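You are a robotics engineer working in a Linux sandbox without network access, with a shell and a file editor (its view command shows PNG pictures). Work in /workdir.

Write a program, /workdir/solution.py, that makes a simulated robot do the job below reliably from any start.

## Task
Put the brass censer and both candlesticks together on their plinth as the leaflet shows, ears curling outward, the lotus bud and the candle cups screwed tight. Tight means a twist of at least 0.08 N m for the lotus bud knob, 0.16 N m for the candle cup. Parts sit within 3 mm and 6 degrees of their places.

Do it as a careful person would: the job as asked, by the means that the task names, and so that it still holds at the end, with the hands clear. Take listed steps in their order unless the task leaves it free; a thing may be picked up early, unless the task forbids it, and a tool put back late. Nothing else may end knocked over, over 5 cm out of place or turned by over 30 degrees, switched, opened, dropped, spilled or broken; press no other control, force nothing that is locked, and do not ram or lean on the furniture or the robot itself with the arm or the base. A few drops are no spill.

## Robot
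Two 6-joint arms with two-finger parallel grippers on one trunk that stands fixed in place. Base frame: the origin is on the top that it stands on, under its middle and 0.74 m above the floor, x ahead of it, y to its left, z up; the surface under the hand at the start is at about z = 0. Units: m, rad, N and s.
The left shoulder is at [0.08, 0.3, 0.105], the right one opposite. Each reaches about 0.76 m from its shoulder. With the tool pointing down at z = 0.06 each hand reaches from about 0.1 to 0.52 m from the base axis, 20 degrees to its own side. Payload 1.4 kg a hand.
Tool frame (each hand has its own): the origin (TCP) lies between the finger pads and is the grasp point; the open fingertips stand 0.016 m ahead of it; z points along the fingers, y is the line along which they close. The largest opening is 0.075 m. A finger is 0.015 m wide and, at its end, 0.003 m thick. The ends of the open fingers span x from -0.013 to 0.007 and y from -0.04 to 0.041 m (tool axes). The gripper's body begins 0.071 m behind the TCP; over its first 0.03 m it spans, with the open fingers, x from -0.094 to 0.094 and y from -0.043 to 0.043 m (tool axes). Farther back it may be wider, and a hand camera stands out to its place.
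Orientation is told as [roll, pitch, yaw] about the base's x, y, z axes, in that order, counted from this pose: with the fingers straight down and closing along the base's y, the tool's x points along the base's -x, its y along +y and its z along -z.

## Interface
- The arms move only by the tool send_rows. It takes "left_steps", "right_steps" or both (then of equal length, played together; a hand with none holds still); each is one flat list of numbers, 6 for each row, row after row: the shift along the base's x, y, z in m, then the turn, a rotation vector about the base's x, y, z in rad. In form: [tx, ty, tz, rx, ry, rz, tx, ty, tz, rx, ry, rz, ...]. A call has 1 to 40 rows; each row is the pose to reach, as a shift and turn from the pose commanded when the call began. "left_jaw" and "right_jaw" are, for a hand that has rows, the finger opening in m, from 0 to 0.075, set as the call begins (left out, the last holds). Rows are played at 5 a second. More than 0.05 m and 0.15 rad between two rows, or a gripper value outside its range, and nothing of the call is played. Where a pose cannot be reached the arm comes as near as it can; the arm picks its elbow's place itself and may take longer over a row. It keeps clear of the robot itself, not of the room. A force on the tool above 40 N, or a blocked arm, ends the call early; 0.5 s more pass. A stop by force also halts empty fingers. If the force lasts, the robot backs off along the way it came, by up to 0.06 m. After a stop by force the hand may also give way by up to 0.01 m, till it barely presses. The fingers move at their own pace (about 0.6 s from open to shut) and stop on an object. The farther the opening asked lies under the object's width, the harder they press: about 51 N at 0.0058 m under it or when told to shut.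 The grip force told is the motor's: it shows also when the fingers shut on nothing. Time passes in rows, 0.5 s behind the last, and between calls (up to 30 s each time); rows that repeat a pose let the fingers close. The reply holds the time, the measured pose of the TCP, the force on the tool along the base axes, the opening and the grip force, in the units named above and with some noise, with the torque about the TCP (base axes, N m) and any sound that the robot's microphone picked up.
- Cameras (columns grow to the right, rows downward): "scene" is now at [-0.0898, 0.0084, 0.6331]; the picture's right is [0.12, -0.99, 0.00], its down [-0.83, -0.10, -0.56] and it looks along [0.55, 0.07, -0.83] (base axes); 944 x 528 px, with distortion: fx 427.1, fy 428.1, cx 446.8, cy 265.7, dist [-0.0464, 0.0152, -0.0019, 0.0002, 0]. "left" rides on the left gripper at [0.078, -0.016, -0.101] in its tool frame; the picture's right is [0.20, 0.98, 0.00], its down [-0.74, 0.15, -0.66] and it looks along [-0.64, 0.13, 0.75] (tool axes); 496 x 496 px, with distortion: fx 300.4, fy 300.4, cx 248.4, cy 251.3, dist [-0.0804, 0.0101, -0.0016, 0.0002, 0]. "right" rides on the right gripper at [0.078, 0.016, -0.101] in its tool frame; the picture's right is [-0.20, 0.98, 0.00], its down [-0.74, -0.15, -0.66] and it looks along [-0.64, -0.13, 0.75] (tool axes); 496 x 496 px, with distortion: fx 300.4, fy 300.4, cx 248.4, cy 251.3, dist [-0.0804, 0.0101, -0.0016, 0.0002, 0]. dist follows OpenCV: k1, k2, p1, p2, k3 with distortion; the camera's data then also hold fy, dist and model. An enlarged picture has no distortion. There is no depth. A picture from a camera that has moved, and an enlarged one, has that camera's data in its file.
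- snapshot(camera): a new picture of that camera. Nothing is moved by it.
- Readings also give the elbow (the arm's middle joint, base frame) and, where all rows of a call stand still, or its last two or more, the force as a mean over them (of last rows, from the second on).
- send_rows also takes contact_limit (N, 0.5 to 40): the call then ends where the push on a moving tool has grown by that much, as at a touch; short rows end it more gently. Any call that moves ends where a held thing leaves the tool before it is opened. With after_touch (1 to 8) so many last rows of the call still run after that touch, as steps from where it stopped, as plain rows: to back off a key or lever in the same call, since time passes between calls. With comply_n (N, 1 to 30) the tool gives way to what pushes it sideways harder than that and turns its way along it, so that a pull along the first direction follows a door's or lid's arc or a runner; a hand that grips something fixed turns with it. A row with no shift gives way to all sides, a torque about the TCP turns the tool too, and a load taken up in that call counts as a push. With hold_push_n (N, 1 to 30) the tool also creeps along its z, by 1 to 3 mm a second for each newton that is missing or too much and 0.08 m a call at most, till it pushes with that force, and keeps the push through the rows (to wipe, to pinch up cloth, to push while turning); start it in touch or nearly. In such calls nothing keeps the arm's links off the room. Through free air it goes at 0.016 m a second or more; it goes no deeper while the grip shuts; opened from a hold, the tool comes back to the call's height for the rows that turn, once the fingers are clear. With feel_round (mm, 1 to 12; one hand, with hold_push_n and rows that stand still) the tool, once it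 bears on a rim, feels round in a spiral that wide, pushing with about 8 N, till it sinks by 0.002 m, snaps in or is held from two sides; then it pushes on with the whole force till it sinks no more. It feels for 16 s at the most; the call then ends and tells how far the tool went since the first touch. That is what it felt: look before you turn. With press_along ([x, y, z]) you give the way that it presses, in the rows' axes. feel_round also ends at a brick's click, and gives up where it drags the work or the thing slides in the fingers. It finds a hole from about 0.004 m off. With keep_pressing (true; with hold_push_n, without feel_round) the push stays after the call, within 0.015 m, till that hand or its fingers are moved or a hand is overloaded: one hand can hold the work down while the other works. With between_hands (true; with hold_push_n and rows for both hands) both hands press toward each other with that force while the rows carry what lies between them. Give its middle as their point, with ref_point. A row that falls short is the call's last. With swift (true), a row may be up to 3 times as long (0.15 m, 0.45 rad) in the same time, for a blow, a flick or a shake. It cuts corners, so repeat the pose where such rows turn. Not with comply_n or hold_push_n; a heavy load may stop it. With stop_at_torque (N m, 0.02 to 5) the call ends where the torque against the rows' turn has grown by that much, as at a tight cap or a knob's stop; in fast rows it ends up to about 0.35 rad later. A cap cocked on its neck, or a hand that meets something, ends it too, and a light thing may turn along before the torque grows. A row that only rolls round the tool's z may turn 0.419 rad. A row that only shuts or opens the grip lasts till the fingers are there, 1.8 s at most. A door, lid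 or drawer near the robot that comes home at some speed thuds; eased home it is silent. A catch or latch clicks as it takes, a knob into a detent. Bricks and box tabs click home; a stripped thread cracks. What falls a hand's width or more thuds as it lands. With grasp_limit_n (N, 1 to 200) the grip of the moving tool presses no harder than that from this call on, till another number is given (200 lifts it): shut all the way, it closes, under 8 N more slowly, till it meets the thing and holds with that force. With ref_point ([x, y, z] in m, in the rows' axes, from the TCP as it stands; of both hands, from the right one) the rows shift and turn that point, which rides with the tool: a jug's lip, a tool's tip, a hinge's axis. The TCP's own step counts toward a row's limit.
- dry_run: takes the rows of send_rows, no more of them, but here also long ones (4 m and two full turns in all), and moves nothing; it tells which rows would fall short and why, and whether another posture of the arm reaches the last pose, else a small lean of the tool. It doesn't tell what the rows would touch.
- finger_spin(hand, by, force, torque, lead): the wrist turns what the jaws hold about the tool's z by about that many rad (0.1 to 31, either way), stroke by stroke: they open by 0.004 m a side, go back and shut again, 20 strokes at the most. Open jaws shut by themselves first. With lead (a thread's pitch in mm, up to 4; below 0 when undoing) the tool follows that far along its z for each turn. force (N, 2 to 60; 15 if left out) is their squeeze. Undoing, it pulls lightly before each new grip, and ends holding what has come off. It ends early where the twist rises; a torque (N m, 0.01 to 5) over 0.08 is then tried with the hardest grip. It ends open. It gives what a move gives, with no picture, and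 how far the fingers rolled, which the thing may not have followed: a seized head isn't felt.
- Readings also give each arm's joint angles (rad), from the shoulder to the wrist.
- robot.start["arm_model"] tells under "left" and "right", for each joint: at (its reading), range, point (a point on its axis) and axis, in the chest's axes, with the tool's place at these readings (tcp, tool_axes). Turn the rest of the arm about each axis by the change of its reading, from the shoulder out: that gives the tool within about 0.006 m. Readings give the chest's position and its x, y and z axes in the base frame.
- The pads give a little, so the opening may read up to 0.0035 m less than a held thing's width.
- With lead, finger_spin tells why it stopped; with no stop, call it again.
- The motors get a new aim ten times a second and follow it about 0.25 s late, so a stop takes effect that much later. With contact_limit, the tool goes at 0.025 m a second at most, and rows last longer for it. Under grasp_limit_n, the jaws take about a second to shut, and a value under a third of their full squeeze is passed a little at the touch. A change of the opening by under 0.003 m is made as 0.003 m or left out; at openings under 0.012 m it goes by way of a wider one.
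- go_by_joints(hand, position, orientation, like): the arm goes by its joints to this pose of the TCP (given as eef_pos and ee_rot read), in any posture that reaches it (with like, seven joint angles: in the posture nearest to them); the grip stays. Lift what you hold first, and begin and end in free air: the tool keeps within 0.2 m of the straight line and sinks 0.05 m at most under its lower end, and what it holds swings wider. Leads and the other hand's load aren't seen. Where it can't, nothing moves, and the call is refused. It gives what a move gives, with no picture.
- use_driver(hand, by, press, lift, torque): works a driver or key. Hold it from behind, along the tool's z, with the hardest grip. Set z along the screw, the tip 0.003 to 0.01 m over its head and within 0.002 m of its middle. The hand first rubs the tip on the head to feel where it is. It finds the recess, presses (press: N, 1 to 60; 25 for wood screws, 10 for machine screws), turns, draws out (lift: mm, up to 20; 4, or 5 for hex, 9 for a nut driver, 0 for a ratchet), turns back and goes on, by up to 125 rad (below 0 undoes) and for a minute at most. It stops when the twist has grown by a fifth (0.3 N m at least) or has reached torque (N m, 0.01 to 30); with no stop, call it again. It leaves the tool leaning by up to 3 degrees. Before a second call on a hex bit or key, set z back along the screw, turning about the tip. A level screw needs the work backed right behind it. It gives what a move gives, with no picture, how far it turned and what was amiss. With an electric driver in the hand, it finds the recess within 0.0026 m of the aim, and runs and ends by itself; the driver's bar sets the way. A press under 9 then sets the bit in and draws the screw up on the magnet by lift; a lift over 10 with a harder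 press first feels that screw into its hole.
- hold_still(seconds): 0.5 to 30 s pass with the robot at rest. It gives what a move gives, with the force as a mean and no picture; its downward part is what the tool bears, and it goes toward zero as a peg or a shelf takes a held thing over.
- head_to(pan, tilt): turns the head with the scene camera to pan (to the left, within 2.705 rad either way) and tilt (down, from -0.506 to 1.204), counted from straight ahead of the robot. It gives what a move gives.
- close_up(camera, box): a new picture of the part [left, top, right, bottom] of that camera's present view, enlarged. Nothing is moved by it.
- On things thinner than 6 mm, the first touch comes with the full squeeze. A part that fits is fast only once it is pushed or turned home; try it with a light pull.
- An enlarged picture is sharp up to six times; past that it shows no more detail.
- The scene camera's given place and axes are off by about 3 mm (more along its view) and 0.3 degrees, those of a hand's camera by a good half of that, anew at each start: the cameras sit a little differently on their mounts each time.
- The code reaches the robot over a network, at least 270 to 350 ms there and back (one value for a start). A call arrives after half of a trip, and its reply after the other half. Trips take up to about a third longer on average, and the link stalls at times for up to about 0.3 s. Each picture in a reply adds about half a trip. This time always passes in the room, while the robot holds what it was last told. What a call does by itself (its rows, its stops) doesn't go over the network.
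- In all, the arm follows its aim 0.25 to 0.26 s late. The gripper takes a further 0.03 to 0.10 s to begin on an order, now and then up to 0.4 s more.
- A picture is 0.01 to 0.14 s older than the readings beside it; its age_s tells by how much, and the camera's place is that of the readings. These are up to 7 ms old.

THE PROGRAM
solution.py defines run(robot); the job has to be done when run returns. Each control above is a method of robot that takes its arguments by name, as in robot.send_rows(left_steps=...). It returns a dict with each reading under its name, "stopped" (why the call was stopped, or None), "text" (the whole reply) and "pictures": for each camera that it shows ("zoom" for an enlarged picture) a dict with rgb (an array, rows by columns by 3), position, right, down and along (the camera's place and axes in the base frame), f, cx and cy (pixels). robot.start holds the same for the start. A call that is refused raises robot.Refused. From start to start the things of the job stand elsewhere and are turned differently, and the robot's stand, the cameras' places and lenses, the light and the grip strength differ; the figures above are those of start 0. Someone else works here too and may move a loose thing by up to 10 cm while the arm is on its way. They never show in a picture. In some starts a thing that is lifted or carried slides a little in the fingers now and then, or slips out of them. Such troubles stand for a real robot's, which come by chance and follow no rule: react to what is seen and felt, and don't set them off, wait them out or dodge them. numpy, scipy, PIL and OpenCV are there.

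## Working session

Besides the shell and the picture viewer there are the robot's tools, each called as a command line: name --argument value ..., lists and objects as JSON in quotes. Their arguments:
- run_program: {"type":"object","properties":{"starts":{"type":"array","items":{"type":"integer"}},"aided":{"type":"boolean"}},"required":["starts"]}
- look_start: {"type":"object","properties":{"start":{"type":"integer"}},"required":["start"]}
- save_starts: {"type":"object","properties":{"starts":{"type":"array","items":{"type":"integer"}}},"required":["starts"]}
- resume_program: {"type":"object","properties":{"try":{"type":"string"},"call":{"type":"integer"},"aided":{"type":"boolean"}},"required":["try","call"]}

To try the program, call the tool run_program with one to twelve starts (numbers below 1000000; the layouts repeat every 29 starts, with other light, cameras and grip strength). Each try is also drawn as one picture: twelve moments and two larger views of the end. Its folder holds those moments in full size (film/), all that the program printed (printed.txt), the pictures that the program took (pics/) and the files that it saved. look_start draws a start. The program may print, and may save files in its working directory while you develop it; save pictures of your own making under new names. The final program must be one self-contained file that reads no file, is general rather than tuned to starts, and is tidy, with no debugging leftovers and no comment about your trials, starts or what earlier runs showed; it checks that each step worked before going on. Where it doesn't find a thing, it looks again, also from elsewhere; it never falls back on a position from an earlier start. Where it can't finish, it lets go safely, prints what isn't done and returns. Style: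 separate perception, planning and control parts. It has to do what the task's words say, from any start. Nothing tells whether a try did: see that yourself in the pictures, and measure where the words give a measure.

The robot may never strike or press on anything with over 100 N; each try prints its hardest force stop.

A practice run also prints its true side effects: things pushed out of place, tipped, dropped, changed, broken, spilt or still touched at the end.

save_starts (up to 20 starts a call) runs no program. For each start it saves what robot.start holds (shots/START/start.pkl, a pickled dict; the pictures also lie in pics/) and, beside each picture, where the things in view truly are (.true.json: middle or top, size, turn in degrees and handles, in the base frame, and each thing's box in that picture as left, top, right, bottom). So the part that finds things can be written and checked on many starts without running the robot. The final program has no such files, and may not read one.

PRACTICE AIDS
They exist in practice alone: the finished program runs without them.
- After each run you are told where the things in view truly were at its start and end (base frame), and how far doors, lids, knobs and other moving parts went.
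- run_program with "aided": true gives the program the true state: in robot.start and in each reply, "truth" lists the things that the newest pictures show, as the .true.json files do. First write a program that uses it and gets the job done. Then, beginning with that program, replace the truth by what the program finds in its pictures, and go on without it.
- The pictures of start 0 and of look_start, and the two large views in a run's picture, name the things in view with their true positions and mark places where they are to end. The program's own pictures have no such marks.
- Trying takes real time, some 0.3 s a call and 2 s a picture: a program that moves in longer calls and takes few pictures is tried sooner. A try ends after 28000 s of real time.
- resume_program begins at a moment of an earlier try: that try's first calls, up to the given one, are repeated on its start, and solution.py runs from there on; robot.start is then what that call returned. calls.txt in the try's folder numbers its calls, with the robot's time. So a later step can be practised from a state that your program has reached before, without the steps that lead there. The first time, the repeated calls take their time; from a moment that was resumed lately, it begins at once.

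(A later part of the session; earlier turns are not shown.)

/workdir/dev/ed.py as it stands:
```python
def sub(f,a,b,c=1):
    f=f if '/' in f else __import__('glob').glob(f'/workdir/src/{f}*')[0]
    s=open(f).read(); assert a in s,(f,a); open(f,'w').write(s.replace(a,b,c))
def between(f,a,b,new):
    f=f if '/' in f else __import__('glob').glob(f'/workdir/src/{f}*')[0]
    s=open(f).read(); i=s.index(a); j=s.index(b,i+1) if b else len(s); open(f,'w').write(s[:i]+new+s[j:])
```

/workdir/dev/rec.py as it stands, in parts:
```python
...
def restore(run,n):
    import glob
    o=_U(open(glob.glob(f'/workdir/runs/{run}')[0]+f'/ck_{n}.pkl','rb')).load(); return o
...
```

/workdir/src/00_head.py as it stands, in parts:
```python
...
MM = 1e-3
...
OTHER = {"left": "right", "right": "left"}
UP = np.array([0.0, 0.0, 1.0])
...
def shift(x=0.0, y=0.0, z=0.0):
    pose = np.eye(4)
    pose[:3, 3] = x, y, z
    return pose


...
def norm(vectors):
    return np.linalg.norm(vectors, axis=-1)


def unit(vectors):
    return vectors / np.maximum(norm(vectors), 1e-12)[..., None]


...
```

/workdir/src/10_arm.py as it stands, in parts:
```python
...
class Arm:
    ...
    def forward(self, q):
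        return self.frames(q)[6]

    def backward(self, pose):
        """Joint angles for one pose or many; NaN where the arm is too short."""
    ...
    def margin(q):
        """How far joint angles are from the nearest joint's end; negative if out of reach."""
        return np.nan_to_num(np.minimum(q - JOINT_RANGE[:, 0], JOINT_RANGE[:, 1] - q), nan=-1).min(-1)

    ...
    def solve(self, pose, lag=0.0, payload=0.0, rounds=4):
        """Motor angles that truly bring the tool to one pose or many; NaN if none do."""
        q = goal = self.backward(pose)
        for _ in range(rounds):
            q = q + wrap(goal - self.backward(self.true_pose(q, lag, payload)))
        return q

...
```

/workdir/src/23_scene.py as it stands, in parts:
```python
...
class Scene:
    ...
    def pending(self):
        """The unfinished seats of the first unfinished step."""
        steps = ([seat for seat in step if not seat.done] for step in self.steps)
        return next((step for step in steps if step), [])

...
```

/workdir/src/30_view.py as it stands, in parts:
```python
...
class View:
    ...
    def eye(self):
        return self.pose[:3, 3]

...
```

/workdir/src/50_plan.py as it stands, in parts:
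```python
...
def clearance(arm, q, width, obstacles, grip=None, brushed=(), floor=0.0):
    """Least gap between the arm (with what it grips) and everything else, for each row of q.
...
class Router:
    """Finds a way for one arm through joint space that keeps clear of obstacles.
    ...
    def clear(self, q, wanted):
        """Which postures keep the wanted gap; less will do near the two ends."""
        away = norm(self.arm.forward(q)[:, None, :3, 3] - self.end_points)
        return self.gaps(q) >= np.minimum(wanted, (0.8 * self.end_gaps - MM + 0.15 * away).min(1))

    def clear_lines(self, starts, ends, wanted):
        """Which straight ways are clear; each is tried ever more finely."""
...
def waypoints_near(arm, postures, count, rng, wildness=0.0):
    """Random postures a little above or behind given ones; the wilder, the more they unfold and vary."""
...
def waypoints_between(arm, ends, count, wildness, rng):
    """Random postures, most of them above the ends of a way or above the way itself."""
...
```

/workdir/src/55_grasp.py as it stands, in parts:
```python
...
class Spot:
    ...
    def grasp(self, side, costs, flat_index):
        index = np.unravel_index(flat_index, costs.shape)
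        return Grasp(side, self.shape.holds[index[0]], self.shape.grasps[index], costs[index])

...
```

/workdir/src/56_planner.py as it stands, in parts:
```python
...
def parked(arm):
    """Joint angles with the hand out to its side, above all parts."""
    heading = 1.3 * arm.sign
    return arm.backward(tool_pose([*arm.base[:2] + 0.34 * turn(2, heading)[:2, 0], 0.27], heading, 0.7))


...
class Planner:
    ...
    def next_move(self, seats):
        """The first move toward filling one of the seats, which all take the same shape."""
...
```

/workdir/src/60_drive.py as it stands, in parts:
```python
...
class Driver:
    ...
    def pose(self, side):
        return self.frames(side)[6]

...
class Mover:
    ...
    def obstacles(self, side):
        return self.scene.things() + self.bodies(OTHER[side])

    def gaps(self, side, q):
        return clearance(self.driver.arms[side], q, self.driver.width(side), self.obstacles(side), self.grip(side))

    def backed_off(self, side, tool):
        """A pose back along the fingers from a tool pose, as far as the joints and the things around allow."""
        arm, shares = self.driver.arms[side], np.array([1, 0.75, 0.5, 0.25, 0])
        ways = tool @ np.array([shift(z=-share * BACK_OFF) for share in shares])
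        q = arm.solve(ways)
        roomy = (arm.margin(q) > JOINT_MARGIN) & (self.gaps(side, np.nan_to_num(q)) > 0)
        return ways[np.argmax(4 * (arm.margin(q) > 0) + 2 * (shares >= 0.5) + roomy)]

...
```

```bash
cd /workdir && cat src/70_look.py
```

```text
# =============================================================================
# Control: keeping an eye on things
# =============================================================================

class Lookout:
    """Takes pictures and keeps the scene up to date from them.

    puzzles are where brass was seen but no part made out. unseen weighs the places to be searched.
    """

    TOUR = ((0.35, 0.41, 0.23, -0.55, 0.75, -0.3), (0.41, 0.36, 0.24, -0.75, 0.63, 0.65),
            (0.3, 0.33, 0.22, -0.44, 0.78, -0.35), (0.35, 0.29, 0.25, -0.91, 0.78, -0.35),
            (0.36, 0.27, 0.21, -0.48, 0.36, -0.27), (0.37, 0.25, 0.26, -0.35, 0.49, 0.53),
            (0.3, 0.16, 0.22, -0.9, 0.55, 0.24), (0.24, 0.08, 0.21, -0.54, 0.68, -0.71),
            (0.26, 0.06, 0.23, -0.09, 0.73, 0.16), (0.4, 0.02, 0.21, -0.44, 0.52, 0.18),
            (0.42, 0.13, 0.26, 0.23, 0.6, -0.38), (0.36, 0.17, 0.21, 0.1, 0.48, 0.24))
    HEAD_TOUR = (0.4, 0.75), (-0.4, 0.75), (0, 0.6), (0, 0.95)
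    HEAD_SEARCH = (0, 1.05), (0.9, 1.0), (-0.9, 1.0)
    LOOKS = 18
    PLACES = np.array([place for place in level_grid((-0.01, 0.64), (-0.81, 0.82), 0.03, 0.03).reshape(-1, 3)
                       if 0.1 < np.hypot(place[0] - 0.06, abs(place[1]) - 0.3) < 0.6 and norm(place) > 0.1])

    def __init__(self, driver, scene, mover, rng):
        self.driver, self.scene, self.mover, self.rng = driver, scene, mover, rng
        self.puzzles, self.unseen = [], np.ones(len(self.PLACES))

    def blockers(self, without=()):
        bodies = self.scene.things() + self.mover.bodies("left") + self.mover.bodies("right")
        return [body for body in bodies if body not in without]

    # --- Getting to know the robot and the table

    def survey(self):
        """Calibrates the arms and cameras, and finds all things."""
        views = self.calibrate()
        leaflet = find_leaflet(self.driver.rig.landmarks, self.rng)
        self.scene.fixtures += [leaflet] if leaflet else []
        self.search()
        if not self.scene.plinth.part:
            raise Trouble("the plinth is nowhere to be seen")
        self.level(views)
        self.measure_plinth(self.scene.plinth.part)
        self.scene.note_table()

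    def calibrate(self):
        """Takes overlapping pictures with all cameras and adjusts the rig to them; returns the views."""
        driver, views = self.driver, []
        for side, arm in driver.arms.items():
            place = driver.pose(side)[:2, 3]
            driver.swing(side, [arm.backward(tool_pose([*place, *way[:1]], 0, way[1])) for way in ((0.165, 0.15), (0.23, 0.6))])
            driver.relax(side)
            self.mover.travel(side, parked(arm))
        views += [driver.turn_head(*direction) for direction in self.HEAD_TOUR]
        views.append(driver.close_up("scene", np.array([[0.55, 0.25, 0.1], [0.55, -0.25, 0.1]]), 0.05))
        for side, arm in driver.arms.items():
            for x, y, z, heading, tilt, roll in self.TOUR:
                tool = tool_pose([x, y * arm.sign, z], heading * arm.sign, tilt) @ turn(2, roll * arm.sign)
                self.mover.travel(side, arm.backward(tool))
                views.append(driver.snapshot(side))
            self.mover.travel(side, parked(arm))
        fitting = driver.rig.calibrate(views)
        log("cal", fitting)  #D
        if np.median(fitting) < 15:
            raise Trouble("the pictures show too little to calibrate the arms")
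        return views

    def level(self, views):
        """Lays the calibrated frame's z = 0 on the table, as the standing parts show it from several sides."""
        points, spreads, masks = [], [], [past_fingers(view) for view in views]
        for part in [part for part in self.scene.loose if lean_of(part.pose) < DEG]:
            seeing = [view for view, mask in zip(views, masks) if view.inside(pixels := view.pixels(part.box)).all()
                      and mask[tuple(pixels.astype(int).T[::-1])].all()]
            seeing = [views[0]] + sorted(seeing, key=lambda view: -view.scale_at(part.middle))[:4]
            probe = Body(part.shape, part.pose, spread(4, 4, 5, 0.3, 0.3, 3))
            fit_bodies([probe], seeing, self.scene.things([part]), reach=6 * MM)
            if probe.support > SURE - 0.1:
                points.append(probe.pose[:3, 3])
                spreads.append(np.hypot(probe.doubt[2, 2] ** 0.5, 0.4 * MM))
        change = table_plane(np.reshape(points, (-1, 3)), np.array(spreads))
        log("level", mm(difference(change, np.eye(4))), "rest", (apply(change, np.reshape(points, (-1, 3)))[:, 2] / MM).round(1), (np.array(spreads) / MM).round(1))  #D
        self.driver.rig.move_frame(change)
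        eye = self.driver.wide_view("scene").eye
        for body in self.scene.things():
            height, ray = body.pose[2, 3] * (lean_of(body.pose) > DEG), apply(change, body.pose[:3, 3]) - eye
            body.pose = make_pose(body.pose[:3, :3], eye + ray * (height - eye[2]) / ray[2])

    def measure_plinth(self, plinth):
        self.face(plinth.middle, 150)
        views = [self.driver.close_up("scene", apply(plinth.pose, [[x, 0, PLINTH_TOP]]), 0.085) for x in (-0.125, 0, 0.125)]
        plinth.pose, plinth.doubt = standing(*plinth.pose[:2, 3], 0, yaw_of(plinth.pose)), spread(5, 5, 0.15, 0.03, 0.03, 2)
        self.fit([plinth], [view for view in views if view], [self.scene.plinth.part], 9 * MM, "plinth")
        plinth.pose = standing(*plinth.pose[:2, 3], 0, yaw_of(plinth.pose))

    # --- Finding things

    def search(self):
        """Looks until all is found: from the head, and then with an arm posed to show what was hidden."""
        boards = [body for body in self.scene.fixtures if body.shape.look == "paper"]
        self.unseen[:] = ~hidden(self.driver.wide_view("scene").eye, self.PLACES, boards)
        for side in SIDES:
            self.mover.park(side)
        for attempt in range(self.LOOKS):
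            if self.scene.plinth.part and not self.scene.missing():
                break
            if attempt < len(self.HEAD_SEARCH):
                self.scan(self.driver.turn_head(*self.HEAD_SEARCH[attempt]))
            elif attempt == len(self.HEAD_SEARCH):
                self.check_seats()
            else:
                with contextlib.suppress(Trouble):
                    self.look_from_elsewhere()

    def look_from_elsewhere(self):
        driver, lookouts = self.driver, {}
        for side, arm in driver.arms.items():
            own = (self.PLACES[:, 1] * arm.sign > -0.05) & (self.unseen > 0.02 * self.unseen.max())
            if own.any():
                lookouts[side] = best_lookout(arm, driver.wide_view(side), driver.rig.mounts[side],
                                              driver.wide_view("scene").eye, self.PLACES[own], self.unseen[own],
                                              self.scene, self.rng)
        side = max(lookouts, key=lambda side: lookouts[side][0])
        log("  lookout", side, round(lookouts[side][0], 1), "of", self.unseen.sum().round(1), lookouts[side][2].round(2))  #D
        self.mover.park(OTHER[side])
        self.mover.travel(side, lookouts[side][1], WIDE_OPEN)
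        self.review(side, lookouts[side][2], 200)

    def review(self, side, point, border=130):
        """Looks around a point from the head and from a hand. Returns whether anything has changed."""
        view = self.face(point, border) or self.driver.snapshot("scene")
        return self.scan(view) | self.scan(self.driver.snapshot(side))

    def scan(self, view):
        """Forgets the parts that a wide view shows to be gone, and notes new ones. Returns whether there were any."""
        scene = self.scene
        if not scene.plinth.part:
            scene.plinth.part = find_plinth(view, self.blockers())
        before = [part for part in scene.things() if part.shape.holds]
        shares = dict(zip(before, brass_shown(view, before, self.blockers(before))))
        log("  scan", view.camera, [(p.shape.name[-4:], round(float(a), 2), round(float(b), 2), round(float(c), 2)) for p, (a, b, c) in shares.items() if a > 0.3 and b < 0.75])  #D
        keep("scan", view, bodies=[(b.shape.name, b.pose) for b in scene.things()], qs=dict(self.driver.q))  #D
        for part, (shown, _, bare) in shares.items():
            if shown > 0.35 and bare > 0.5 and (view.camera == "scene" or well_seen(view, part.middle[None], [])[0]):
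                scene.forget(part)
        if scene.missing():
            self.unseen[well_seen(view, self.PLACES, self.blockers(scene.things()))] *= 0.15
            self.unseen[well_seen(view, self.PLACES, self.blockers())] *= 0.3
        tried = [] if scene.missing() else list(self.puzzles)
        while blobs := [(place, radius) for place, radius in brass_blobs(view, self.blockers())
                        if all(norm(place - other) > 0.012 for other in tried)]:
            tried.append(blobs[0][0])
            part = self.examine(view.camera, *blobs[0])
            if not part:
                self.note_puzzle(blobs[0][0])
                continue
            scene.loose.append(part)
            scene.fixtures += post_under(part)
            if scene.shortage(part.shape) < 0:
                twins = [twin for twin in scene.loose if twin.shape is part.shape]
                unseen = [twin for twin in twins if twin in shares and shares[twin][0] <= 0.35]
                for twin in unseen or [min(twins, key=lambda twin: twin.support)]:
                    scene.forget(twin)
        return set(before) != {part for part in scene.things() if part.shape.holds}

    def note_puzzle(self, place):
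        if all(norm(place - other) > 0.02 for other in self.puzzles):
            self.unseen[norm(self.PLACES - place) < 0.04] += 3
        self.puzzles.append(place)

    def examine(self, camera, place, radius):
        """The part that a patch of brass is: standing as usual, or else a missing one that has fallen."""
        view, known, plinth = self.driver.close_up(camera, place[None], radius + 0.035), self.blockers(), self.scene.plinth.part
        if view is None:
            return None
        part = identify(view, place, radius, [(shape, rest) for shape in PARTS for rest in usual_rests(shape)], known)
        if not part and self.scene.table is not None:
            on_plinth = plinth.shape.distance(apply(inverse(plinth.pose), place[None]))[0] < 0.01
            part = identify(view, place, radius, [(shape, shift(z=height) @ rest) for shape in self.scene.missing()
                                                  for rest in shape.rests for height in (0, PLINTH_TOP)[:1 + on_plinth]], known)
        log("  blob", camera, place.round(3), round(radius, 3), part and (part.shape.name, part.pose[:3, 3].round(4), round(part.support, 2), round(lean_of(part.pose) / DEG)))  #D
        keep("blob", view, place=place, radius=radius, bodies=[(b.shape.name, b.pose) for b in self.scene.things()], qs=dict(self.driver.q), post=[(part.shape.name, part.pose)] if part else [])  #D
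        return part

    def check_plinth(self):
        """Finds the plinth anew; if it has been moved, all that is on it goes along."""
        known = self.scene.plinth.part
        found = find_plinth(self.face(known.middle, 150) or self.driver.snapshot("scene"), self.blockers([known]))
        if found:
            offset = inverse(known.pose) @ found.pose
            found.pose = found.pose @ turn(2, np.pi * (offset[0, 0] < 0))
            self.measure_plinth(found)
            if found.support > LIKELY and norm(difference(found.pose, known.pose) * [1, 1, 0, 0, 0, 0.15]) > 3 * MM:
                self.scene.carry(self.scene.plinth, found.pose @ inverse(known.pose))

    def check_seats(self):
        """Looks whether missing parts are in or on their seats."""
        for seat in self.scene.seats if self.scene.table is not None else ():
            if not seat.part and seat.base.part and self.scene.shortage(seat.shape) > 0:
                heights = {0.0, THREAD * (seat.twist > 0), min(seat.entry, 0.02)}
                parts = [Body(seat.shape, seat.raised(height), spread(3, 3, 1.5, 4, 4, 4)) for height in heights]
                views = self.zooms([], np.concatenate([part.box for part in parts]))
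                for part in parts:
                    self.fit([part], views, tag="seat")
                part = max(parts, key=lambda part: part.support)
                if part.support > SURE and brass_shown(views[0], [part], [])[0][1] > 0.7:
                    self.settle(seat, part)

    def settle(self, seat, part):
        """Notes a part as seated if it is, and else as loose."""
        self.scene.forget(part)
        self.scene.fill(seat if seat.base and seat.takes(part) else Seat(part.shape), part)

    # --- Measuring things

    def face(self, point, border=70):
        """Turns the head to a point unless that is well in view; returns the new view, if any."""
        view = self.driver.wide_view("scene")
        if view.inside(view.pixels(point), border):
            return None
        way = point - view.eye
        return self.driver.turn_head(np.arctan2(way[1], way[0]), min(1.2, np.arctan2(-way[2], norm(way[:2]))))

    def zooms(self, sides, points):
        self.face(points.mean(0))
        views = [self.driver.close_up(camera, points, 0.009) for camera in ["scene", *sides]]
        return [view for view in views if view]

    def fit(self, bodies, views, without=(), reach=4 * MM, tag=""):
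        prior = [(b.shape if b.shape.name == "stack" else b.shape.name, b.pose, b.doubt) for b in bodies]  #D
        fitted = fit_bodies(bodies, views, self.blockers([*bodies, *without]), reach)
        log_fit(self, tag, bodies, views, fitted, prior, without, reach)  #D
        return fitted

    def locate(self, part, side):
        """Measures a loose part, and with it the hand that is about to take it."""
        upright = lean_of(part.pose) < 1.5 * DEG and abs(part.pose[2, 3]) < 3 * MM
        tilt = 0.2 if upright else 2 if part.shape is EAR else 5
        part.doubt = spread(3, 3, 0.5 if upright else 1.2, tilt, tilt, 4)
        views = self.fit([part], self.zooms([side], part.box), reach=9 * MM, tag="locate")
        if part.support < LIKELY:
            self.scene.forget(part)
            raise Trouble(f"the {part.shape.name} is not where it was")
        self.driver.adopt(views)

    def guide(self, seat):
        """What a seat is on, as one body with its origin at the seat's mouth, and the parts that this is made of."""
        on_plinth = seat.base is self.scene.plinth
        parts = [seat.base.part] if on_plinth else [p for p in self.scene.stack(seat.base) if p is not seat.part]
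        guide = merged(parts, seat.raised(seat.entry))
        guide.doubt = spread(0.6, 0.6, 0.15, 0.03, 0.03, 0.15) if on_plinth else spread(1, 1, 0.2, 0.1, 0.1, 1)
        return guide, parts

    def around(self, seat):
        """Points around the mouth of a seat."""
        span = 0.05 if seat.base is self.scene.plinth else 0.03
        return apply(seat.raised(seat.entry - 0.02), [(x, y, 0) for x in (-span, span) for y in (-span, span)])

    def measure_grip(self, seat=None, sides=()):
        """Measures how the gripped part sits in the hand, and with it the seat that it is near."""
        grip = self.scene.grip
        part, tool = grip.part, self.driver.pose(grip.side)
        part.pose = tool @ grip.pose
        views = self.zooms([grip.side, *sides], np.r_[part.box, self.around(seat)] if seat else part.box)
        guide, members = self.guide(seat) if seat else (None, [])
        guesses = [(tool @ grip.anchor, 0.6 * MM)] if grip.anchor is not None else [(part.pose, 1.2 * MM)]
        pivot = make_pose(tool[:3, :3], apply(part.pose, grip.hold.point))
        guesses += [(shift(z=-drop) @ pivot @ turn(1, swing * DEG) @ inverse(pivot) @ part.pose, 2.5 * MM)
                    for drop in (0, 5 * MM, 10 * MM) for swing in (0, -12, 12, -25, 25)]
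        tries = []
        for pose, play in guesses:
            carry = lever(pivot, pose[:3, 3])
            doubt = carry @ spread(play / MM, 0.6, play / MM, 1.2, 3.5, 1.2) @ carry.T + spread(0, 0, 2, 0, 0, 0)
            bodies = [Body(part.shape, pose, doubt)] + ([copy.copy(guide)] if seat else [])
            bodies[0].hand = grip.side
            tries.append((bodies, self.fit(bodies, views, [part] + members, tag="grip")))
            if bodies[0].support > SURE + (0.05 if len(tries) == 1 else -0.05 if len(tries) == 2 else 0):
                break
        bodies, views = best = max(tries, key=lambda fit: fit[0][0].support + 0.03 * (fit is tries[0]))
        if bodies[0].support < LIKELY - 0.1:
            raise Trouble(f"the {part.shape.name} cannot be made out in the hand")
        self.driver.adopt(views)
        part.pose = bodies[0].pose
        grip.pose = inverse(self.driver.pose(grip.side)) @ part.pose
        if grip.anchor is None or best is not tries[0] or norm(apply(grip.pose - grip.anchor, part.shape.box)).max() > 3 * MM:
            grip.anchor = grip.pose
        if seat:
            self.note_guide(seat, bodies[1])

    def sight_offered(self, side):
        """The gripped part as the other hand sees it."""
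        part = self.scene.grip.part
        probe = Body(part.shape, part.pose, spread(1.5, 1.5, 1.5, 0.5, 0.5, 0.5))
        views = self.fit([probe], self.zooms([side], part.box), [part], 6 * MM, "offered")
        if probe.support < LIKELY:
            raise Trouble(f"the {side} hand does not see the {part.shape.name}")
        self.driver.adopt(views)
        return probe

    def note_guide(self, seat, guide):
        """Shifts and turns what a seat is on to where it was seen."""
        if guide.support < LIKELY - 0.15:
            raise Trouble(f"the {seat.base.shape.name} is not where it was")
        mouth = seat.raised(seat.entry)
        self.scene.carry(seat.base, standing(*guide.pose[:2, 3], mouth[2, 3], yaw_of(guide.pose)) @ inverse(mouth))

    def inspect(self, seat, sides):
        """Measures how a part sits in its seat: as it should, unless another pose fits the pictures clearly better."""
        part = seat.part
        guide, members = self.guide(seat)
        views = self.zooms(sides, np.r_[part.box, self.around(seat)])
        tilt = 0.2 if seat.base is self.scene.plinth else 1.0
        tries = []
        for doubt in spread(1, 1, 1.5 if seat.twist else 0.3, tilt, tilt, 2), spread(2, 2, 2, 2, 2, 3):
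            bodies = [Body(part.shape, part.pose, doubt), copy.copy(guide)]
            tries.append((bodies, self.fit(bodies, views, [part] + members, tag="inspect")))
        (probe, guide), views = max(tries, key=lambda fit: fit[0][0].support + 0.04 * (fit is tries[0]))
        if probe.support < LIKELY - 0.1:
            self.scene.forget(part)
            raise Trouble(f"the {part.shape.name} is not seen in its seat")
        self.note_guide(seat, guide)
        self.driver.adopt(views)
        part.pose = probe.pose
        log("  SEAT", part.shape.name, (np.array(seat.error(part)) / [MM, MM, DEG]).round(1), round(lean_of(part.pose) / DEG, 1))  #D
        self.settle(seat, part)
        if not seat.part:
            raise Trouble(f"the {part.shape.name} does not sit right")
```

```bash
cd /workdir && cat src/35_fit.py; cat dev/ofl.py; cat dev/lg.sh dev/sl.sh; cat /tmp/a7.py
```

```text
# =============================================================================
# Perception: fitting shapes to outlines
# =============================================================================

ROUGHNESS = {"brass": 0.12 * MM, "wood": 0.45 * MM}
EDGE_POINTS = 15


def spread(*values):
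    """A pose covariance from spreads in mm (x, y, z) and degrees (about x, y, z)."""
    return np.diag((np.array(values, float) * np.repeat([MM, DEG], 3)) ** 2)


def lever(frame, point):
    """The matrix that gives the small move of a point on a frame, in the base's axes, from the frame's in its own."""
    carry = np.kron(np.eye(2), frame[:3, :3])
    carry[:3, 3:] = np.cross(frame[:3, :3].T, point - frame[:3, 3]).T
    return carry


def tint(rgb, look):
    """How much colours lean toward a material: about 1 on it, 0 on the table."""
    red, green, blue = (rgb[..., i].astype(np.float32) for i in range(3))
    if look == "brass":
        return np.clip((np.minimum(green, 1.1 * red) - blue) / (green + blue + 16) / 0.3, 0, 1.3)
    if look == "wood":
        return np.clip((red - np.minimum(green, blue)) / (red + blue + 16) / 0.12 + 0.4, 0, 1.3)
    return np.zeros_like(red)


def hulls_of(view, body):
    """For each piece: its corners on the picture's hull, in order, and their pixels."""
    pixels, first, hulls = view.pixels(apply(body.pose, body.shape.corners)), 0, []
    for piece in body.shape.pieces:
        own = pixels[first:first + len(piece.corners)]
        first += len(own)
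        order = cv2.convexHull(own.astype(np.float32), returnPoints=False)[:, 0] if own.min() > -9e3 else []
        hulls.append((order, own[order]))
    return hulls


def paint(mask, hulls):
    for _, pixels in hulls:
        if len(pixels) > 2:
            cv2.fillConvexPoly(mask, np.round(pixels * 16).astype(np.int32), 1, shift=4)
    return mask


def silhouette(view, bodies):
    mask = np.zeros(view.size[::-1], np.uint8)
    for body in bodies:
        pixels = view.pixels(body.box)
        if (pixels.max(0) > 0).all() and (pixels.min(0) < view.size).all():
            paint(mask, hulls_of(view, body))
    return mask


def hidden(eye, points, bodies, margin=0.0):
    """Which points have one of the bodies, grown by margin, between them and the eye."""
    out = np.zeros(len(points), bool)
    for body in bodies:
        back = inverse(body.pose)
        start = apply(back, eye)
        ways = apply(back, points) - start
        along = np.clip((body.shape.middle - start) @ ways.T / (ways ** 2).sum(1), 0, 1)
        near = np.flatnonzero(norm(start + along[:, None] * ways - body.shape.middle) < body.shape.radius + margin)
        for piece in body.shape.pieces if len(near) else ():
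            height, rate = piece.planes[:, :3] @ start + piece.planes[:, 3] - margin, ways[near] @ piece.planes[:, :3].T
            cross = -height / np.where(abs(rate) < 1e-12, 1e-12, rate)
            enter = np.where(rate <= -1e-12, cross, 0.1).max(1)
            leave = np.where(rate > -1e-12, cross, 1).min(1)
            out[near] |= np.maximum(enter, 0.1) < np.minimum(leave, 1 - 3 * MM / norm(ways[near]))
    return out


class Outline:
    """Points on the visible outer outline of a body in a view, with their outward normals."""

    def __init__(self, view, body, others=(), count=220):
        hulls = hulls_of(view, body)
        extent = np.ptp(np.clip(view.pixels(body.box), 0, view.size), axis=0).sum()
        gap = max(1.0, 2 * extent / count)
        columns = []
        for piece, (order, pixels) in zip(body.shape.pieces, hulls):
            if piece.give is None or len(order) < 3:
                continue
            sides = np.roll(pixels, -1, 0) - pixels
            run = np.r_[0, np.cumsum(norm(sides))]
            marks = np.arange(gap * (0.37 * len(columns) % 1), run[-1], gap)
            edge = np.minimum(np.searchsorted(run, marks, "right") - 1, len(order) - 1)
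            start, end = order[edge], np.roll(order, -1)[edge]
            share = ((marks - run[edge]) / np.maximum(norm(sides)[edge], 1e-9))[:, None]
            normals = unit(sides[edge])[:, ::-1] * [1, -1]
            normals *= np.sign(((pixels[edge] - pixels.mean(0)) * normals).sum(1))[:, None]
            grazing = piece.round & (piece.corners[start, 2] != piece.corners[end, 2])
            columns.append((piece.corners[start] * (1 - share) + piece.corners[end] * share, normals,
                            np.maximum(piece.give, 0.012 * grazing), np.full(len(marks), piece.look)))
        if not columns:
            columns = [(np.zeros((0, 3)), np.zeros((0, 2)), np.zeros(0), np.zeros(0, str))]
        points, normals, give, looks = (np.concatenate(c) for c in zip(*columns))
        places = apply(body.pose, points)
        pixels = view.pixels(places)
        own = paint(np.zeros(view.size[::-1], np.uint8), hulls)
        alike = silhouette(view, [o for o in others if o.shape.look == body.shape.look])

        def covered(mask, distance):
            spot = np.clip(np.round(pixels + distance * normals).astype(int), 0, view.size - 1)
            return mask[spot[:, 1], spot[:, 0]] > 0

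        keep = view.inside(pixels, 3) & ~covered(own, 1.6) & ~covered(own, 3.5)
        self.whole = max(keep.sum(), 1)
        keep &= ~covered(alike, 0) & ~covered(alike, 4)
        keep[keep] = ~hidden(view.eye, places[keep], others, 0.7 * MM)
        self.points, self.normals, self.give, self.looks = points[keep], normals[keep], give[keep], looks[keep]
        self.pixels = pixels[keep]
        self.scale = view.scale_at(body.middle)
        self.spacing = gap / self.scale

    def __len__(self):
        return len(self.points)


def tint_slopes(view, look, shrink):
    """Gradient of the tint, in a picture made smaller by shrink; its length is at most 1."""
    key = look, shrink
    if key not in view.slopes:
        small = view.rgb if shrink == 1 else cv2.resize(view.rgb, None, fx=1 / shrink, fy=1 / shrink,
                                                        interpolation=cv2.INTER_AREA)
        level = cv2.GaussianBlur(np.minimum(tint(small, look), 1), (0, 0), 1.0)
        slope = np.dstack([cv2.Sobel(level, cv2.CV_32F, 1, 0), cv2.Sobel(level, cv2.CV_32F, 0, 1)]) / 8
        view.slopes[key] = slope / np.sqrt((slope ** 2).sum(2, keepdims=True) + 0.1 ** 2)
    return view.slopes[key]


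def best_shift(view, outline, reach, shrink=None):
    """The shift in pixels, within reach, that lays an outline best on the picture, and its score."""
    look = outline.looks[0]
    shrink = shrink or max(1, int(round(reach / 12)), int(outline.scale / 1500))
    slopes, used = tint_slopes(view, look, shrink), outline.looks == look
    steps = np.arange(-int(reach / shrink) - 1, int(reach / shrink) + 2)
    spots = np.round((outline.pixels[used] + 0.5) / shrink - 0.5).astype(int)
    columns = np.clip(spots[:, :1] + steps, 0, slopes.shape[1] - 1)
    rows = np.clip(spots[:, 1:] + steps, 0, slopes.shape[0] - 1)
    facing = -np.einsum("nrck,nk->nrc", slopes[rows[:, :, None], columns[:, None, :]],
                        outline.normals[used].astype(np.float32))
    score = (np.maximum(facing, 0) ** 2).mean(0)
    score *= 1 - 0.1 * (steps[:, None] ** 2 + steps ** 2) / steps[-1] ** 2
    row, column = np.unravel_index(score.argmax(), score.shape)
    return np.array([steps[column], steps[row]]) * float(shrink), float(score.max())


def edges_near(view, outline, reach):
    """For each outline point, the likeliest edges along its normal: offsets (px) and weights."""
    offsets = np.arange(-reach - 5, reach + 5.1, 0.5, dtype=np.float32)
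    line = outline.pixels[:, None] + offsets[:, None] * outline.normals[:, None]
    sideways = outline.normals[:, None, ::-1] * [1, -1]
    colours = sum(cv2.remap(view.smooth, (line + s * sideways).astype(np.float32), None, cv2.INTER_LINEAR,
                            borderMode=cv2.BORDER_REPLICATE) for s in (-1.2, 0, 1.2)) / 3
    level = np.zeros(colours.shape[:2], np.float32)
    for look in set(outline.looks):
        level[outline.looks == look] = np.minimum(tint(colours[outline.looks == look], look), 1)
    slope = norm(colours[:, 4:] - colours[:, :-4])[:, 7:-7]
    left, here, right = slope[:, :-2], slope[:, 1:-1], slope[:, 2:]
    inner = np.maximum(level[:, :-20], level[:, 5:-15])
    outer = np.minimum(level[:, 15:-5], level[:, 20:])
    sense = np.clip(0.25 + 1.5 * (inner - outer), 0.03, 1) * np.clip(1.25 - outer, 0.1, 1)
    sense[outline.looks == "steel"] = 0.6
    contrast = here / (colours[:, 10:-10].mean(2) + 40)
    weight = sense * contrast ** 2 / (contrast ** 2 + 0.06 ** 2) * (here >= left) * (here > right)
    place = offsets[10:-10] + 0.25 * (left - right) / np.minimum(left - 2 * here + right, -1e-6)
    best = np.argsort(-weight, 1)[:, :3]
    weight = np.take_along_axis(weight, best, 1)
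    return np.where(weight > 0, np.take_along_axis(place, best, 1), 0), weight


def fit_bodies(bodies, views, others=(), reach=0.004):
    """Moves bodies and cameras, within their doubts, so that the outlines lie on the pictures' edges.

    reach is how far off a body may be. Sets each body's pose, doubt, shown (the share of its outline
    that is not hidden), support (the share of that which was found) and evidence (by what length the
    found outline outweighs the rest). Returns copies of the views with their new poses and doubts.
    """
    views = [copy.copy(view) for view in views]
    things = list(bodies) + views
    priors = [thing.pose for thing in things]
    pairs = list(itertools.product(range(len(views)), range(len(bodies))))
    posed = 6 * len(things)
    stiffness = block_diag(*[np.linalg.inv(thing.doubt) for thing in things],
                           np.eye(len(views)) / 0.25 ** 2, np.eye(len(pairs)) / 1.2 ** 2)
    extra, links = np.zeros(len(views) + len(pairs)), np.eye(len(stiffness))
    for v, b in pairs:
        if bodies[b].hand == views[v].camera:
            first = 6 * (len(bodies) + v)
            links[6 * b:6 * b + 6, first:first + 6] = -lever(shift(*views[v].eye), bodies[b].pose[:3, 3])
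    stiffness = links.T @ stiffness @ links
    normal, found = stiffness, {}
    for stage, (search, width) in enumerate(((0, 3.0), (6, 2.5), (4, 1.4), (3, 0.9))):
        sets = []
        for pair, (v, b) in enumerate(pairs):
            view, body = views[v], bodies[b]
            outline = Outline(view, body, [o for o in bodies if o is not body] + list(others))
            if len(outline) < 10:
                continue
            grow = max(1.0, outline.scale / 3500)
            if stage == 0:
                move, score = best_shift(view, outline, reach * outline.scale)
                if score < 0.12:
                    continue
                offsets, weights = (outline.normals @ move)[:, None], np.ones((len(outline), 1))
            else:
                offsets, weights = edges_near(view, outline, int(search * grow))
            if stage < 2:
                weights = weights * (outline.looks != "steel")[:, None]
            sets.append((pair, outline, offsets, weights, width * grow))
        for _ in range(2 if stage == 0 else 4):
            away = np.r_[np.concatenate([difference(t.pose, p) for t, p in zip(things, priors)]), extra]
            normal, slope, found = stiffness.copy(), stiffness @ away, {}
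            for pair, outline, offsets, weights, sigma in sets:
                v, b = pairs[pair]
                view, body = views[v], bodies[b]
                places = apply(body.pose, outline.points)
                local = apply(inverse(view.pose), places)
                pull = np.c_[outline.normals, -(outline.normals * local[:, :2]).sum(1) / local[:, 2]]
                pull = (pull * view.focal[0] / local[:, 2:]) @ view.pose[:3, :3].T
                give = outline.give * abs((pull @ body.pose[:3, :3])[:, :2] * outline.points[:, :2]).sum(1)
                bias, swell = v, len(views) + pair
                moved = ((view.pixels(places) - outline.pixels) * outline.normals).sum(1) + extra[bias]
                misses = (moved + give * (extra[swell] - 1))[:, None] - offsets
                widths = np.hypot(sigma, give)[:, None] if stage else np.full((len(outline), 1), 1e3)
                odds = weights * np.exp(-0.5 * (misses / widths) ** 2)
                trust = odds.sum(1) / (odds.sum(1) + 0.12)
                miss = (odds * misses).sum(1) / (odds.sum(1) + 1e-9)
                noise = np.hypot(np.hypot(0.3 if stage else 1.5, ROUGHNESS[body.shape.look] * outline.scale), 0.8 * give)
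                weight = trust / noise ** 2 * min(1.0, EDGE_POINTS / len(outline))
                rows = np.c_[pull, np.cross(places - body.pose[:3, 3], pull),
                             -pull, -np.cross(places - view.eye, pull), np.ones(len(pull)), give]
                used = np.r_[6 * b + np.arange(6), 6 * (len(bodies) + v) + np.arange(6), posed + bias, posed + swell]
                normal[np.ix_(used, used)] += rows.T @ (rows * weight[:, None])
                slope[used] += rows.T @ (weight * miss)
                found[v, b] = outline, trust
            change = -np.linalg.solve(normal, slope)
            for thing, step in zip(things, change[:posed].reshape(-1, 6)):
                thing.pose = nudge(thing.pose, step)
            extra += change[posed:]
    covariance = np.linalg.inv(normal)
    for index, thing in enumerate(things):
        thing.doubt = covariance[6 * index:6 * index + 6, 6 * index:6 * index + 6]
    for b, body in enumerate(bodies):
        seen = [(outline, trust) for (_, own), (outline, trust) in found.items() if own == b]
        body.shown = max((len(outline) / outline.whole for outline, _ in seen), default=0.0)
        body.support = float(np.concatenate([trust for _, trust in seen]).mean()) if seen else 0.0
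        body.evidence = sum((trust - 0.55).sum() * outline.spacing for outline, trust in seen)
    fit_bodies.found = {k: (*v, None) for k, v in found.items()}  #D
    return views


import sys,glob,pickle,time,json,os,functools
sys.path.insert(0,"/workdir/dev")
for f in sorted(glob.glob('/workdir/src/[0-8]*.py')): exec(compile(open(f).read(),f,'exec'))
from off import load
np.set_printoptions(precision=4,suppress=True,linewidth=220)
_REC=None
def log(*a): print('  LOG',*a)
def keep(*a,**k): pass
def log_fit(*a,**k): pass
def checkpoint_(*a): pass
class Recorder: pass
_src=open('/workdir/dev/rec.py').read(); exec(_src[_src.index('import io'):_src.index('_view_of=')])
def loadall(f):
    o=[]
    with open(f,'rb') as h:
        while True:
            try: o.append(pickle.load(h))
            except (EOFError,pickle.UnpicklingError): return o
def rundir(r):
    return r if '/' in r else sorted(glob.glob(f'/workdir/runs/{r}'))[-1]
@functools.cache
def recs(run): return loadall(rundir(run)+'/rec.pkl')
@functools.cache
def picfiles(run):
    run=rundir(run); rec=recs(run); fs=sorted(glob.glob(run+'/pics/*.png'),key=lambda f:int(os.path.basename(f).split('_')[0]))
    fs=[f for f in fs if not os.path.basename(f).startswith('000_')]; M={};k=0
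    for r in rec:
        if r['npic'] and k<len(fs): M[r['n']]=fs[k]
        k+=r['npic']
    return M
@functools.cache
def gains(run):
    return {c:white_balance(View(load(rundir(run)+f'/pics/000_{c}.png'),c)) for c in('scene','left','right')}
def view_at(run,n,camera,pose):
    v=View(load(picfiles(run)[n]),camera,pose); v.rgb=cv2.transform(v.rgb,np.diag(gains(run)[camera])); v.n=n; return v
@functools.cache
def records(run): return loadall(rundir(run)+'/views.pkl')
def kept(run,n):
    k=[k for k in records(run) if k['tag']!='fit' and k['n']==n][0]; v=view_at(run,n,k['camera'],k['pose']); v.info=k; return v
def shapes(): return {s.name:s for s in list(PARTS)+[PLINTH,EAR_POST,POST]}
def fits(run,what=None): return [k for k in records(run) if k['tag']=='fit' and (what is None or k['what'] in what)]
def shape_of(n): return shapes()[n] if isinstance(n,str) else Shape('stack',[Piece(*p) for p in n])
def setup(run,k):
    S=shapes(); V=[view_at(run,*v) for v in k['views']]; B=[Body(shape_of(n),p,c) for n,p,c in k['prior']]
    for b,h in zip(B,k.get('hands',[])): b.hand=h
    O=[Body(S[n],p) for n,p in k['others'] if n in S]
    for s in SIDES: O+=robot_bodies(s,k['frames'][s],k['widths'][s])
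    return B,V,O
def replay(run,k):
    B,V,O=setup(run,k)
    for v,d in zip(V,k.get('doubts',[])): v.doubt=d
    V=fit_bodies(B,V,O,k['reach']); return B,V,O,fit_bodies.found
def upright(v,im=None):
    im=v.rgb if im is None else im
    return im if v.camera=='scene' else im[::-1,::-1]
def label(im,t):
    im=np.ascontiguousarray(im); cv2.putText(im,str(t),(4,16),0,0.5,(0,255,0),2); return im
def overlay(v,bodies,found=None,vi=0,crop=False,size=400,gam=0.75):
    P=np.concatenate([v.pixels(b.box) for b in bodies]); lo=np.clip(P.min(0)-8,0,v.size); hi=np.clip(P.max(0)+8,0,v.size)
    if not crop: lo,hi=np.zeros(2),v.size
    s=size/max((hi-lo).max(),10); im=cv2.warpAffine(v.rgb,np.array([[s,0,-lo[0]*s],[0,s,-lo[1]*s]]),(size,int((hi-lo)[1]*s)),flags=cv2.INTER_CUBIC); im=(255*(im/255.)**gam).astype(np.uint8)
    for bi,b in enumerate(bodies):
        if found is not None:
            if (vi,bi) not in found: continue
            o,t,_=found[vi,bi]
        else: o=Outline(v,b); t=np.ones(len(o))
        for u,k in zip(v.pixels(apply(b.pose,o.points)),t): cv2.circle(im,tuple(int(a) for a in (u-lo)*s*16),14,(0,255,0) if k>0.5 else (255,0,0),-1,cv2.LINE_AA,4)
    return np.ascontiguousarray(upright(v,im))
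def wire(v,bodies,im=None,col=(0,255,0)):
    im=np.ascontiguousarray((255*(v.rgb/255.)**0.7).astype(np.uint8)) if im is None else im
    for b in bodies:
        for o,P in hulls_of(v,b):
            if len(P)>2: cv2.polylines(im,[np.round(P*16).astype(np.int32)],True,col,1,cv2.LINE_AA,4)
    return im
def sheet(ims,W=450,cols=3,out='/tmp/m.png'):
    ims=[cv2.resize(im,None,fx=W/im.shape[1],fy=W/im.shape[1],interpolation=cv2.INTER_AREA) for im in ims]; rows=[]
    for i in range(0,len(ims),cols):
        r=ims[i:i+cols]; H=max(x.shape[0] for x in r); row=np.hstack([np.pad(x,((0,H-x.shape[0]),(0,0),(0,0))) for x in r]); rows.append(np.pad(row,((0,0),(0,W*cols-row.shape[1]+3),(0,0))))
    cv2.imwrite(out,np.vstack(rows)[...,::-1])
def raw(run,n):
    f=picfiles(run)[n]; im=cv2.imread(f)[...,::-1]; r=[r for r in recs(run) if r['n']==n][0]
    if r['args'].get('camera') in SIDES: im=im[::-1,::-1]
    return im
def show_fit(run,k,size=400,crop=False):
    B,V,O,found=replay(run,k); return [label(overlay(v,B,found,i,crop,size),f"{k['what']} {v.n} "+' '.join(f'{b.support:.2f}' for b in B)) for i,v in enumerate(V)]
#!/bin/bash
# lg.sh RUN [from to] [pattern]
f=/workdir/runs/$1/log.txt
if [ -z "$2" ]; then grep -E 'MOVE|TROUBLE|SEAT|STOPPED|says|LEAFLET|HANDOVER|SET DOWN|STROKE|END' $f | grep -v "every row is in reach" | cut -c1-${W:-170}
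else awk -F'[][ ]' -v a=$2 -v b=$3 '$2>=a && $2<=b' $f | grep -E "${4:-.}" | grep -v "CHECKPOINT\|every row is in reach" | sed 's/  */ /g; s/\[ /[/g' | cut -c1-${W:-230}; fi
#!/bin/bash
# short log: sl.sh RUN from to [pattern]
W=400 /workdir/dev/lg.sh $1 $2 $3 "${4:-.}" | grep -v "scan \|settle" | sed 's/ [0-9]*s\]/]/; s/\. / /g; s/\.\]/]/g; s/-0 /0 /g; s/-0\]/0]/g; s/(True, array(//' | cut -c1-${W:-175}
exec(open('/workdir/dev/plan_ck.py').read().split("if __name__")[0])
def why(job,side,q,width):
    arm=job.driver.arms[side]; O=job.mover.obstacles(side); base=clearance(arm,q[None],width,[])[0]
    return f'self {base/MM:.0f}',[(b.shape.name,round(g/MM)) for b in O if (g:=clearance(arm,q[None],width,[b])[0])<min(base,0.02)]
for run,n,side in (('022_start1',225,'right'),('022_start13',307,'left')):
    job=restore(run,n); d=job.driver; arm=d.arms[side]; m=job.planner.next_move(job.scene.pending())
    goal=arm.solve(job.mover.backed_off(side,m.part.pose@m.grasp.pose))
    print(run,m.grasp.side,'q',d.q[side],d.pose(side)[:3,3],d.width(side),why(job,side,d.q[side],d.width(side)))
    print('  goal',goal,why(job,side,goal,max(d.width(side),m.grasp.hold.opening)),why(job,side,goal,m.grasp.hold.opening),job.scene.floor())
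    for g,name in((goal,'goal'),(parked(arm),'park')):
      for w in (max(d.width(side),m.grasp.hold.opening),m.grasp.hold.opening):
        t0=time.time(); print('  ',name,w,[None if (r:=Router(arm,d.q[side],g,w,job.mover.obstacles(side)).route(np.random.default_rng(s))) is None else len(r) for s in range(3)],round(time.time()-t0,1))
```

```bash
cd /workdir && cat dev/plan_ck.py && python3 - <<'E'
exec(open('dev/ed.py').read())
between('50','    def route(self, rng):','def waypoints_near','''    def route(self, rng):
        """The corners of the way after its start; None if none is found.

        Lines are tried by how short a way they promise. Until the ends are joined, the shortest
        lines that lead out from the more hemmed-in end are tried as well.
        """
        nodes, good, hemmed_in = self.ends, np.zeros((2, 2), bool), np.ones(2, bool)
        for wanted, count, wildness in self.ROUNDS:
            fresh = np.r_[waypoints_between(self.arm, self.ends, count, wildness, rng),
                          waypoints_near(self.arm, self.ends, count // 3, rng),
                          waypoints_near(self.arm, nodes[hemmed_in], int(count * (wildness > 0.5)), rng, wildness)]
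            nodes = np.r_[nodes, fresh[self.clear(fresh, wanted)]] if len(fresh) else nodes
            lengths, good = self.lengths(nodes), np.pad(good, (0, len(nodes) - len(good)))
            tried = good | np.eye(len(nodes), dtype=bool)
            for attempt in range(6):
                far, before = dijkstra(sparse.csr_matrix(lengths * good), indices=[0, 1], return_predecessors=True)
                joined, hemmed_in = np.isfinite(far[0, 1]), min(np.isfinite(far), key=np.sum)
                guess = np.where(np.isfinite(far), far, lengths[:2] + 1)
                through = guess[0][:, None] + lengths + guess[1]
                useful = ~tried & (np.isfinite(far[0])[:, None] | np.isfinite(far[1])) & (through < far[0, 1])
                outward = ~tried & hemmed_in[:, None] & ~hemmed_in & (not joined)
                first, second = np.c_[least(through, useful, 60), least(lengths, outward, 30)]
                if attempt == 5 or not len(first):
                    break
                tried[first, second] = tried[second, first] = True
                good[first, second] = good[second, first] = self.clear_lines(nodes[first], nodes[second], wanted)
            if joined:
                route = [before[1, 0]]
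                while route[-1] != 1:
                    route.append(before[1, route[-1]])
                return nodes[route]
        return None


def least(values, allowed, count):
    """Rows and columns of the least of the allowed values, count at most."""
    return np.array(np.nonzero(allowed))[:, np.argsort(values[allowed])[:count]]


''')
E
sed -i 's/^    job=restore(run,n); d=job.driver;/    job=restore(run,n); d=job.driver; d.q[OTHER[side]]=parked(d.arms[OTHER[side]]);/' /tmp/a7.py; time python3 /tmp/a7.py
```

```text
exec(open('/workdir/dev/ofl.py').read())
def log(*a): pass
def lean_deg(g): return round(np.arccos(-g.pose[2,2])/DEG)
def dry(job,verbose=False):
    sc,pl,ARMS=job.scene,job.planner,job.driver.arms; out=[]; n=0
    while (seats:=sc.pending()) and n<32:
        n+=1; sh=seats[0].shape; nm=sh.name.split()[-1]; t0=time.time()
        def force(seat):
            b=seat.part or next((b for b in sc.loose if b.shape is sh),None) or Body(sh,None); b.pose=seat.pose; sc.fill(seat,b); seat.tight=True
        if seats[0].part: seats[0].tight=True; continue
        if not any(b.shape is sh for b in sc.loose): out.append(nm+'?'); force(seats[0]); continue
        try: m=pl.next_move(seats)
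        except Trouble as e: out.append(nm.upper()+'!take'); force(seats[0]); continue
        g=m.grasp; tag=f"{nm}:{g.side[0]}{lean_deg(g)}/{g.cost:.0f}"
        if m.seat is None: out.append(nm.upper()+'!plan'); force(seats[0]); continue
        sc.forget(m.part); sc.grip=Grip(g.side,m.part,g.hold,inverse(g.pose))
        for k in range(4):
            if sp:=pl.target(m.seat).spin_for(ARMS[g.side],sc.grip): break
            h=pl.handover(sc.grip,m.seat)
            if not h: tag+='!HAND'; continue
            g=h.taking; tag+=f">{g.side[0]}{lean_deg(g)}h{sh.holds.index(g.hold)}/{h.cost:.0f}"; sc.grip=Grip(g.side,m.part,g.hold,inverse(g.pose))
        m.part.pose=m.seat.pose@turn(2,sp[0] if sp else 0); sc.fill(m.seat,m.part)
        if m.seat.base is None: tag+='R'
        if m.seat.twist:
            for P,L in((3,10),(16,5)):
                s=pl.stroke(m.seat,P,L); tag+=f"[{s.grasp.side[0]}{(s.begin-s.end)/DEG:.0f}]" if s else '[NONE]'
            m.seat.tight=True
        if time.time()-t0>6: tag+=f'({time.time()-t0:.0f}s)'
        if verbose or g.cost>6 or '[' in tag or 'R' in tag or '>' in tag or '!' in tag: out.append(tag)
    return ' '.join(out)
def survey_ck(run):
    l=[l for l in open(rundir(run)+'/log.txt') if 'CHECKPOINT' in l and 'survey' in l]
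    return restore(os.path.basename(rundir(run)),int(l[0].split()[3])) if l else None
if __name__=='__main__':
    for a in sys.argv[1:]:
        t0=time.time(); job=restore(a.split(':')[0],int(a.split(':')[1])) if ':' in a else survey_ck(a)
        print(a,dry(job) if job else 'no survey',f'{time.time()-t0:.0f}s',flush=True)
022_start1 right q [ 0.5087 -0.1938  1.7726  1.2406  1.3971 -0.5258] [ 0.2729 -0.17    0.1853] 0.0739 ('self 40', [])
  goal [-0.9844 -1.0739  2.6668  1.0574  1.4977 -0.2363] ('self 20', []) ('self 20', []) 0.0
   goal 0.075 [None, None, None] 3.7
   goal 0.075 [None, None, None] 3.8
   park 0.075 [1, 1, 1] 0.1
   park 0.075 [1, 1, 1] 0.1
022_start13 left q [-1.303  -0.0955  1.4412  1.1009  1.5642 -0.0116] [0.1522 0.6265 0.2663] 0.0734 ('self 40', [])
  goal [ 1.3769  0.6175  1.6197 -0.0331  1.6291  0.7665] ('self 20', [('shoulder', 0), ('upper arm', 1)]) ('self 26', [('shoulder', 3), ('upper arm', 8)]) 0.0
   goal 0.0734 [4, 3, 3] 5.4
   goal 0.042 [3, 3, 2] 1.7
   park 0.0734 [1, 1, 1] 0.0
   park 0.042 [1, 1, 1] 0.0
real	0m17.631s
user	0m17.626s
sys	0m0.200s
```

```bash
cd /workdir && cat > /tmp/a8.py <<'E'
exec(open('/workdir/dev/plan_ck.py').read().split("if __name__")[0])
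run,n,side='022_start1',225,'right'
job=restore(run,n); d=job.driver; d.q[OTHER[side]]=parked(d.arms[OTHER[side]]); arm=d.arms[side]; m=job.planner.next_move(job.scene.pending())
goal=arm.solve(job.mover.backed_off(side,m.part.pose@m.grasp.pose))
O=job.mover.obstacles(side)
print([(b.shape.name,b.pose[:3,3].round(3)) for b in O if norm(b.pose[:2,3]-m.part.pose[:2,3])<0.2])
T=arm.forward(goal); print(T)
for dz in (0,0.02,0.04,0.06,0.1,0.14):
    print(dz,[ (round(float(clearance(arm,(q:=arm.backward(shift(*(dx*unit(np.r_[T[:2,3]-arm.base[:2],0])+dz*UP))@T))[None],0.075,O)[0]/MM)),round(float(arm.margin(q)),2)) for dx in (-0.02,0,0.03,0.06,0.1,0.15)])
R=Router(arm,d.q[side],goal,0.075,O); print(R.end_gaps)
rng=np.random.default_rng(0)
for w in (0,1,2):
    f=waypoints_near(arm,goal[None],60,rng,w); c=R.clear(f,0.01); print(w,len(f),c.sum(),R.clear_lines(np.tile(goal,(c.sum(),1)),f[c],0.01).sum())
for s in np.linspace(0,1,11):
    q=goal+s*(d.q[side]-goal); print(s.round(1),arm.forward(q)[:3,3],(R.gaps(q[None])/MM).round(),clearance(arm,q[None],0.075,[]).round(3))
E
python3 /tmp/a8.py
```

```text
[('censer ear', array([ 0.312, -0.41 ,  0.006])), ('censer ear', array([ 0.267, -0.407,  0.005])), ('censer lid', array([ 0.142, -0.41 ,  0.   ])), ('lotus bud', array([ 0.178, -0.528,  0.01 ])), ('ear block', array([ 0.312, -0.41 ,  0.   ])), ('ear block', array([ 0.267, -0.407,  0.   ]))]
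[[-0.6644  0.6749  0.3212  0.1224]
 [ 0.5781  0.7364 -0.3515 -0.3905]
 [-0.4737 -0.0479 -0.8794  0.0533]
 [ 0.      0.      0.      1.    ]]
0 [(0, 0.35), (20, 0.39), (23, 0.41), (17, 0.45), (1, 0.52), (26, 0.66)]
0.02 [(0, 0.32), (15, 0.42), (18, 0.49), (9, 0.52), (5, 0.6), (31, 0.72)]
0.04 [(1, 0.28), (1, 0.37), (1, 0.49), (0, 0.6), (5, 0.67), (37, 0.79)]
0.06 [(0, 0.23), (0, 0.31), (0, 0.43), (2, 0.53), (11, 0.64), (40, 0.73)]
0.1 [(2, 0.14), (4, 0.21), (10, 0.31), (16, 0.39), (40, 0.49), (40, 0.57)]
0.14 [(12, 0.04), (14, 0.1), (22, 0.19), (40, 0.26), (40, 0.35), (40, 0.42)]
[0.0268 0.0205]
0 57 4 1
1 60 12 10
2 60 20 3
0.0 [ 0.1224 -0.3905  0.0533] [20.] [0.02]
0.1 [ 0.141  -0.3861  0.0724] [17.] [0.017]
0.2 [ 0.161  -0.379   0.0904] [1.] [0.001]
0.3 [ 0.1818 -0.3687  0.1072] [0.] [0.]
0.4 [ 0.203  -0.3543  0.1227] [3.] [0.003]
0.5 [ 0.2236 -0.3353  0.1367] [12.] [0.012]
0.6 [ 0.2427 -0.3115  0.1491] [40.] [0.04]
0.7 [ 0.2591 -0.2826  0.1598] [35.] [0.04]
0.8 [ 0.2715 -0.2489  0.1688] [14.] [0.04]
0.9 [ 0.2786 -0.211   0.1759] [25.] [0.04]
1.0 [ 0.2793 -0.1697  0.1811] [27.] [0.04]
```

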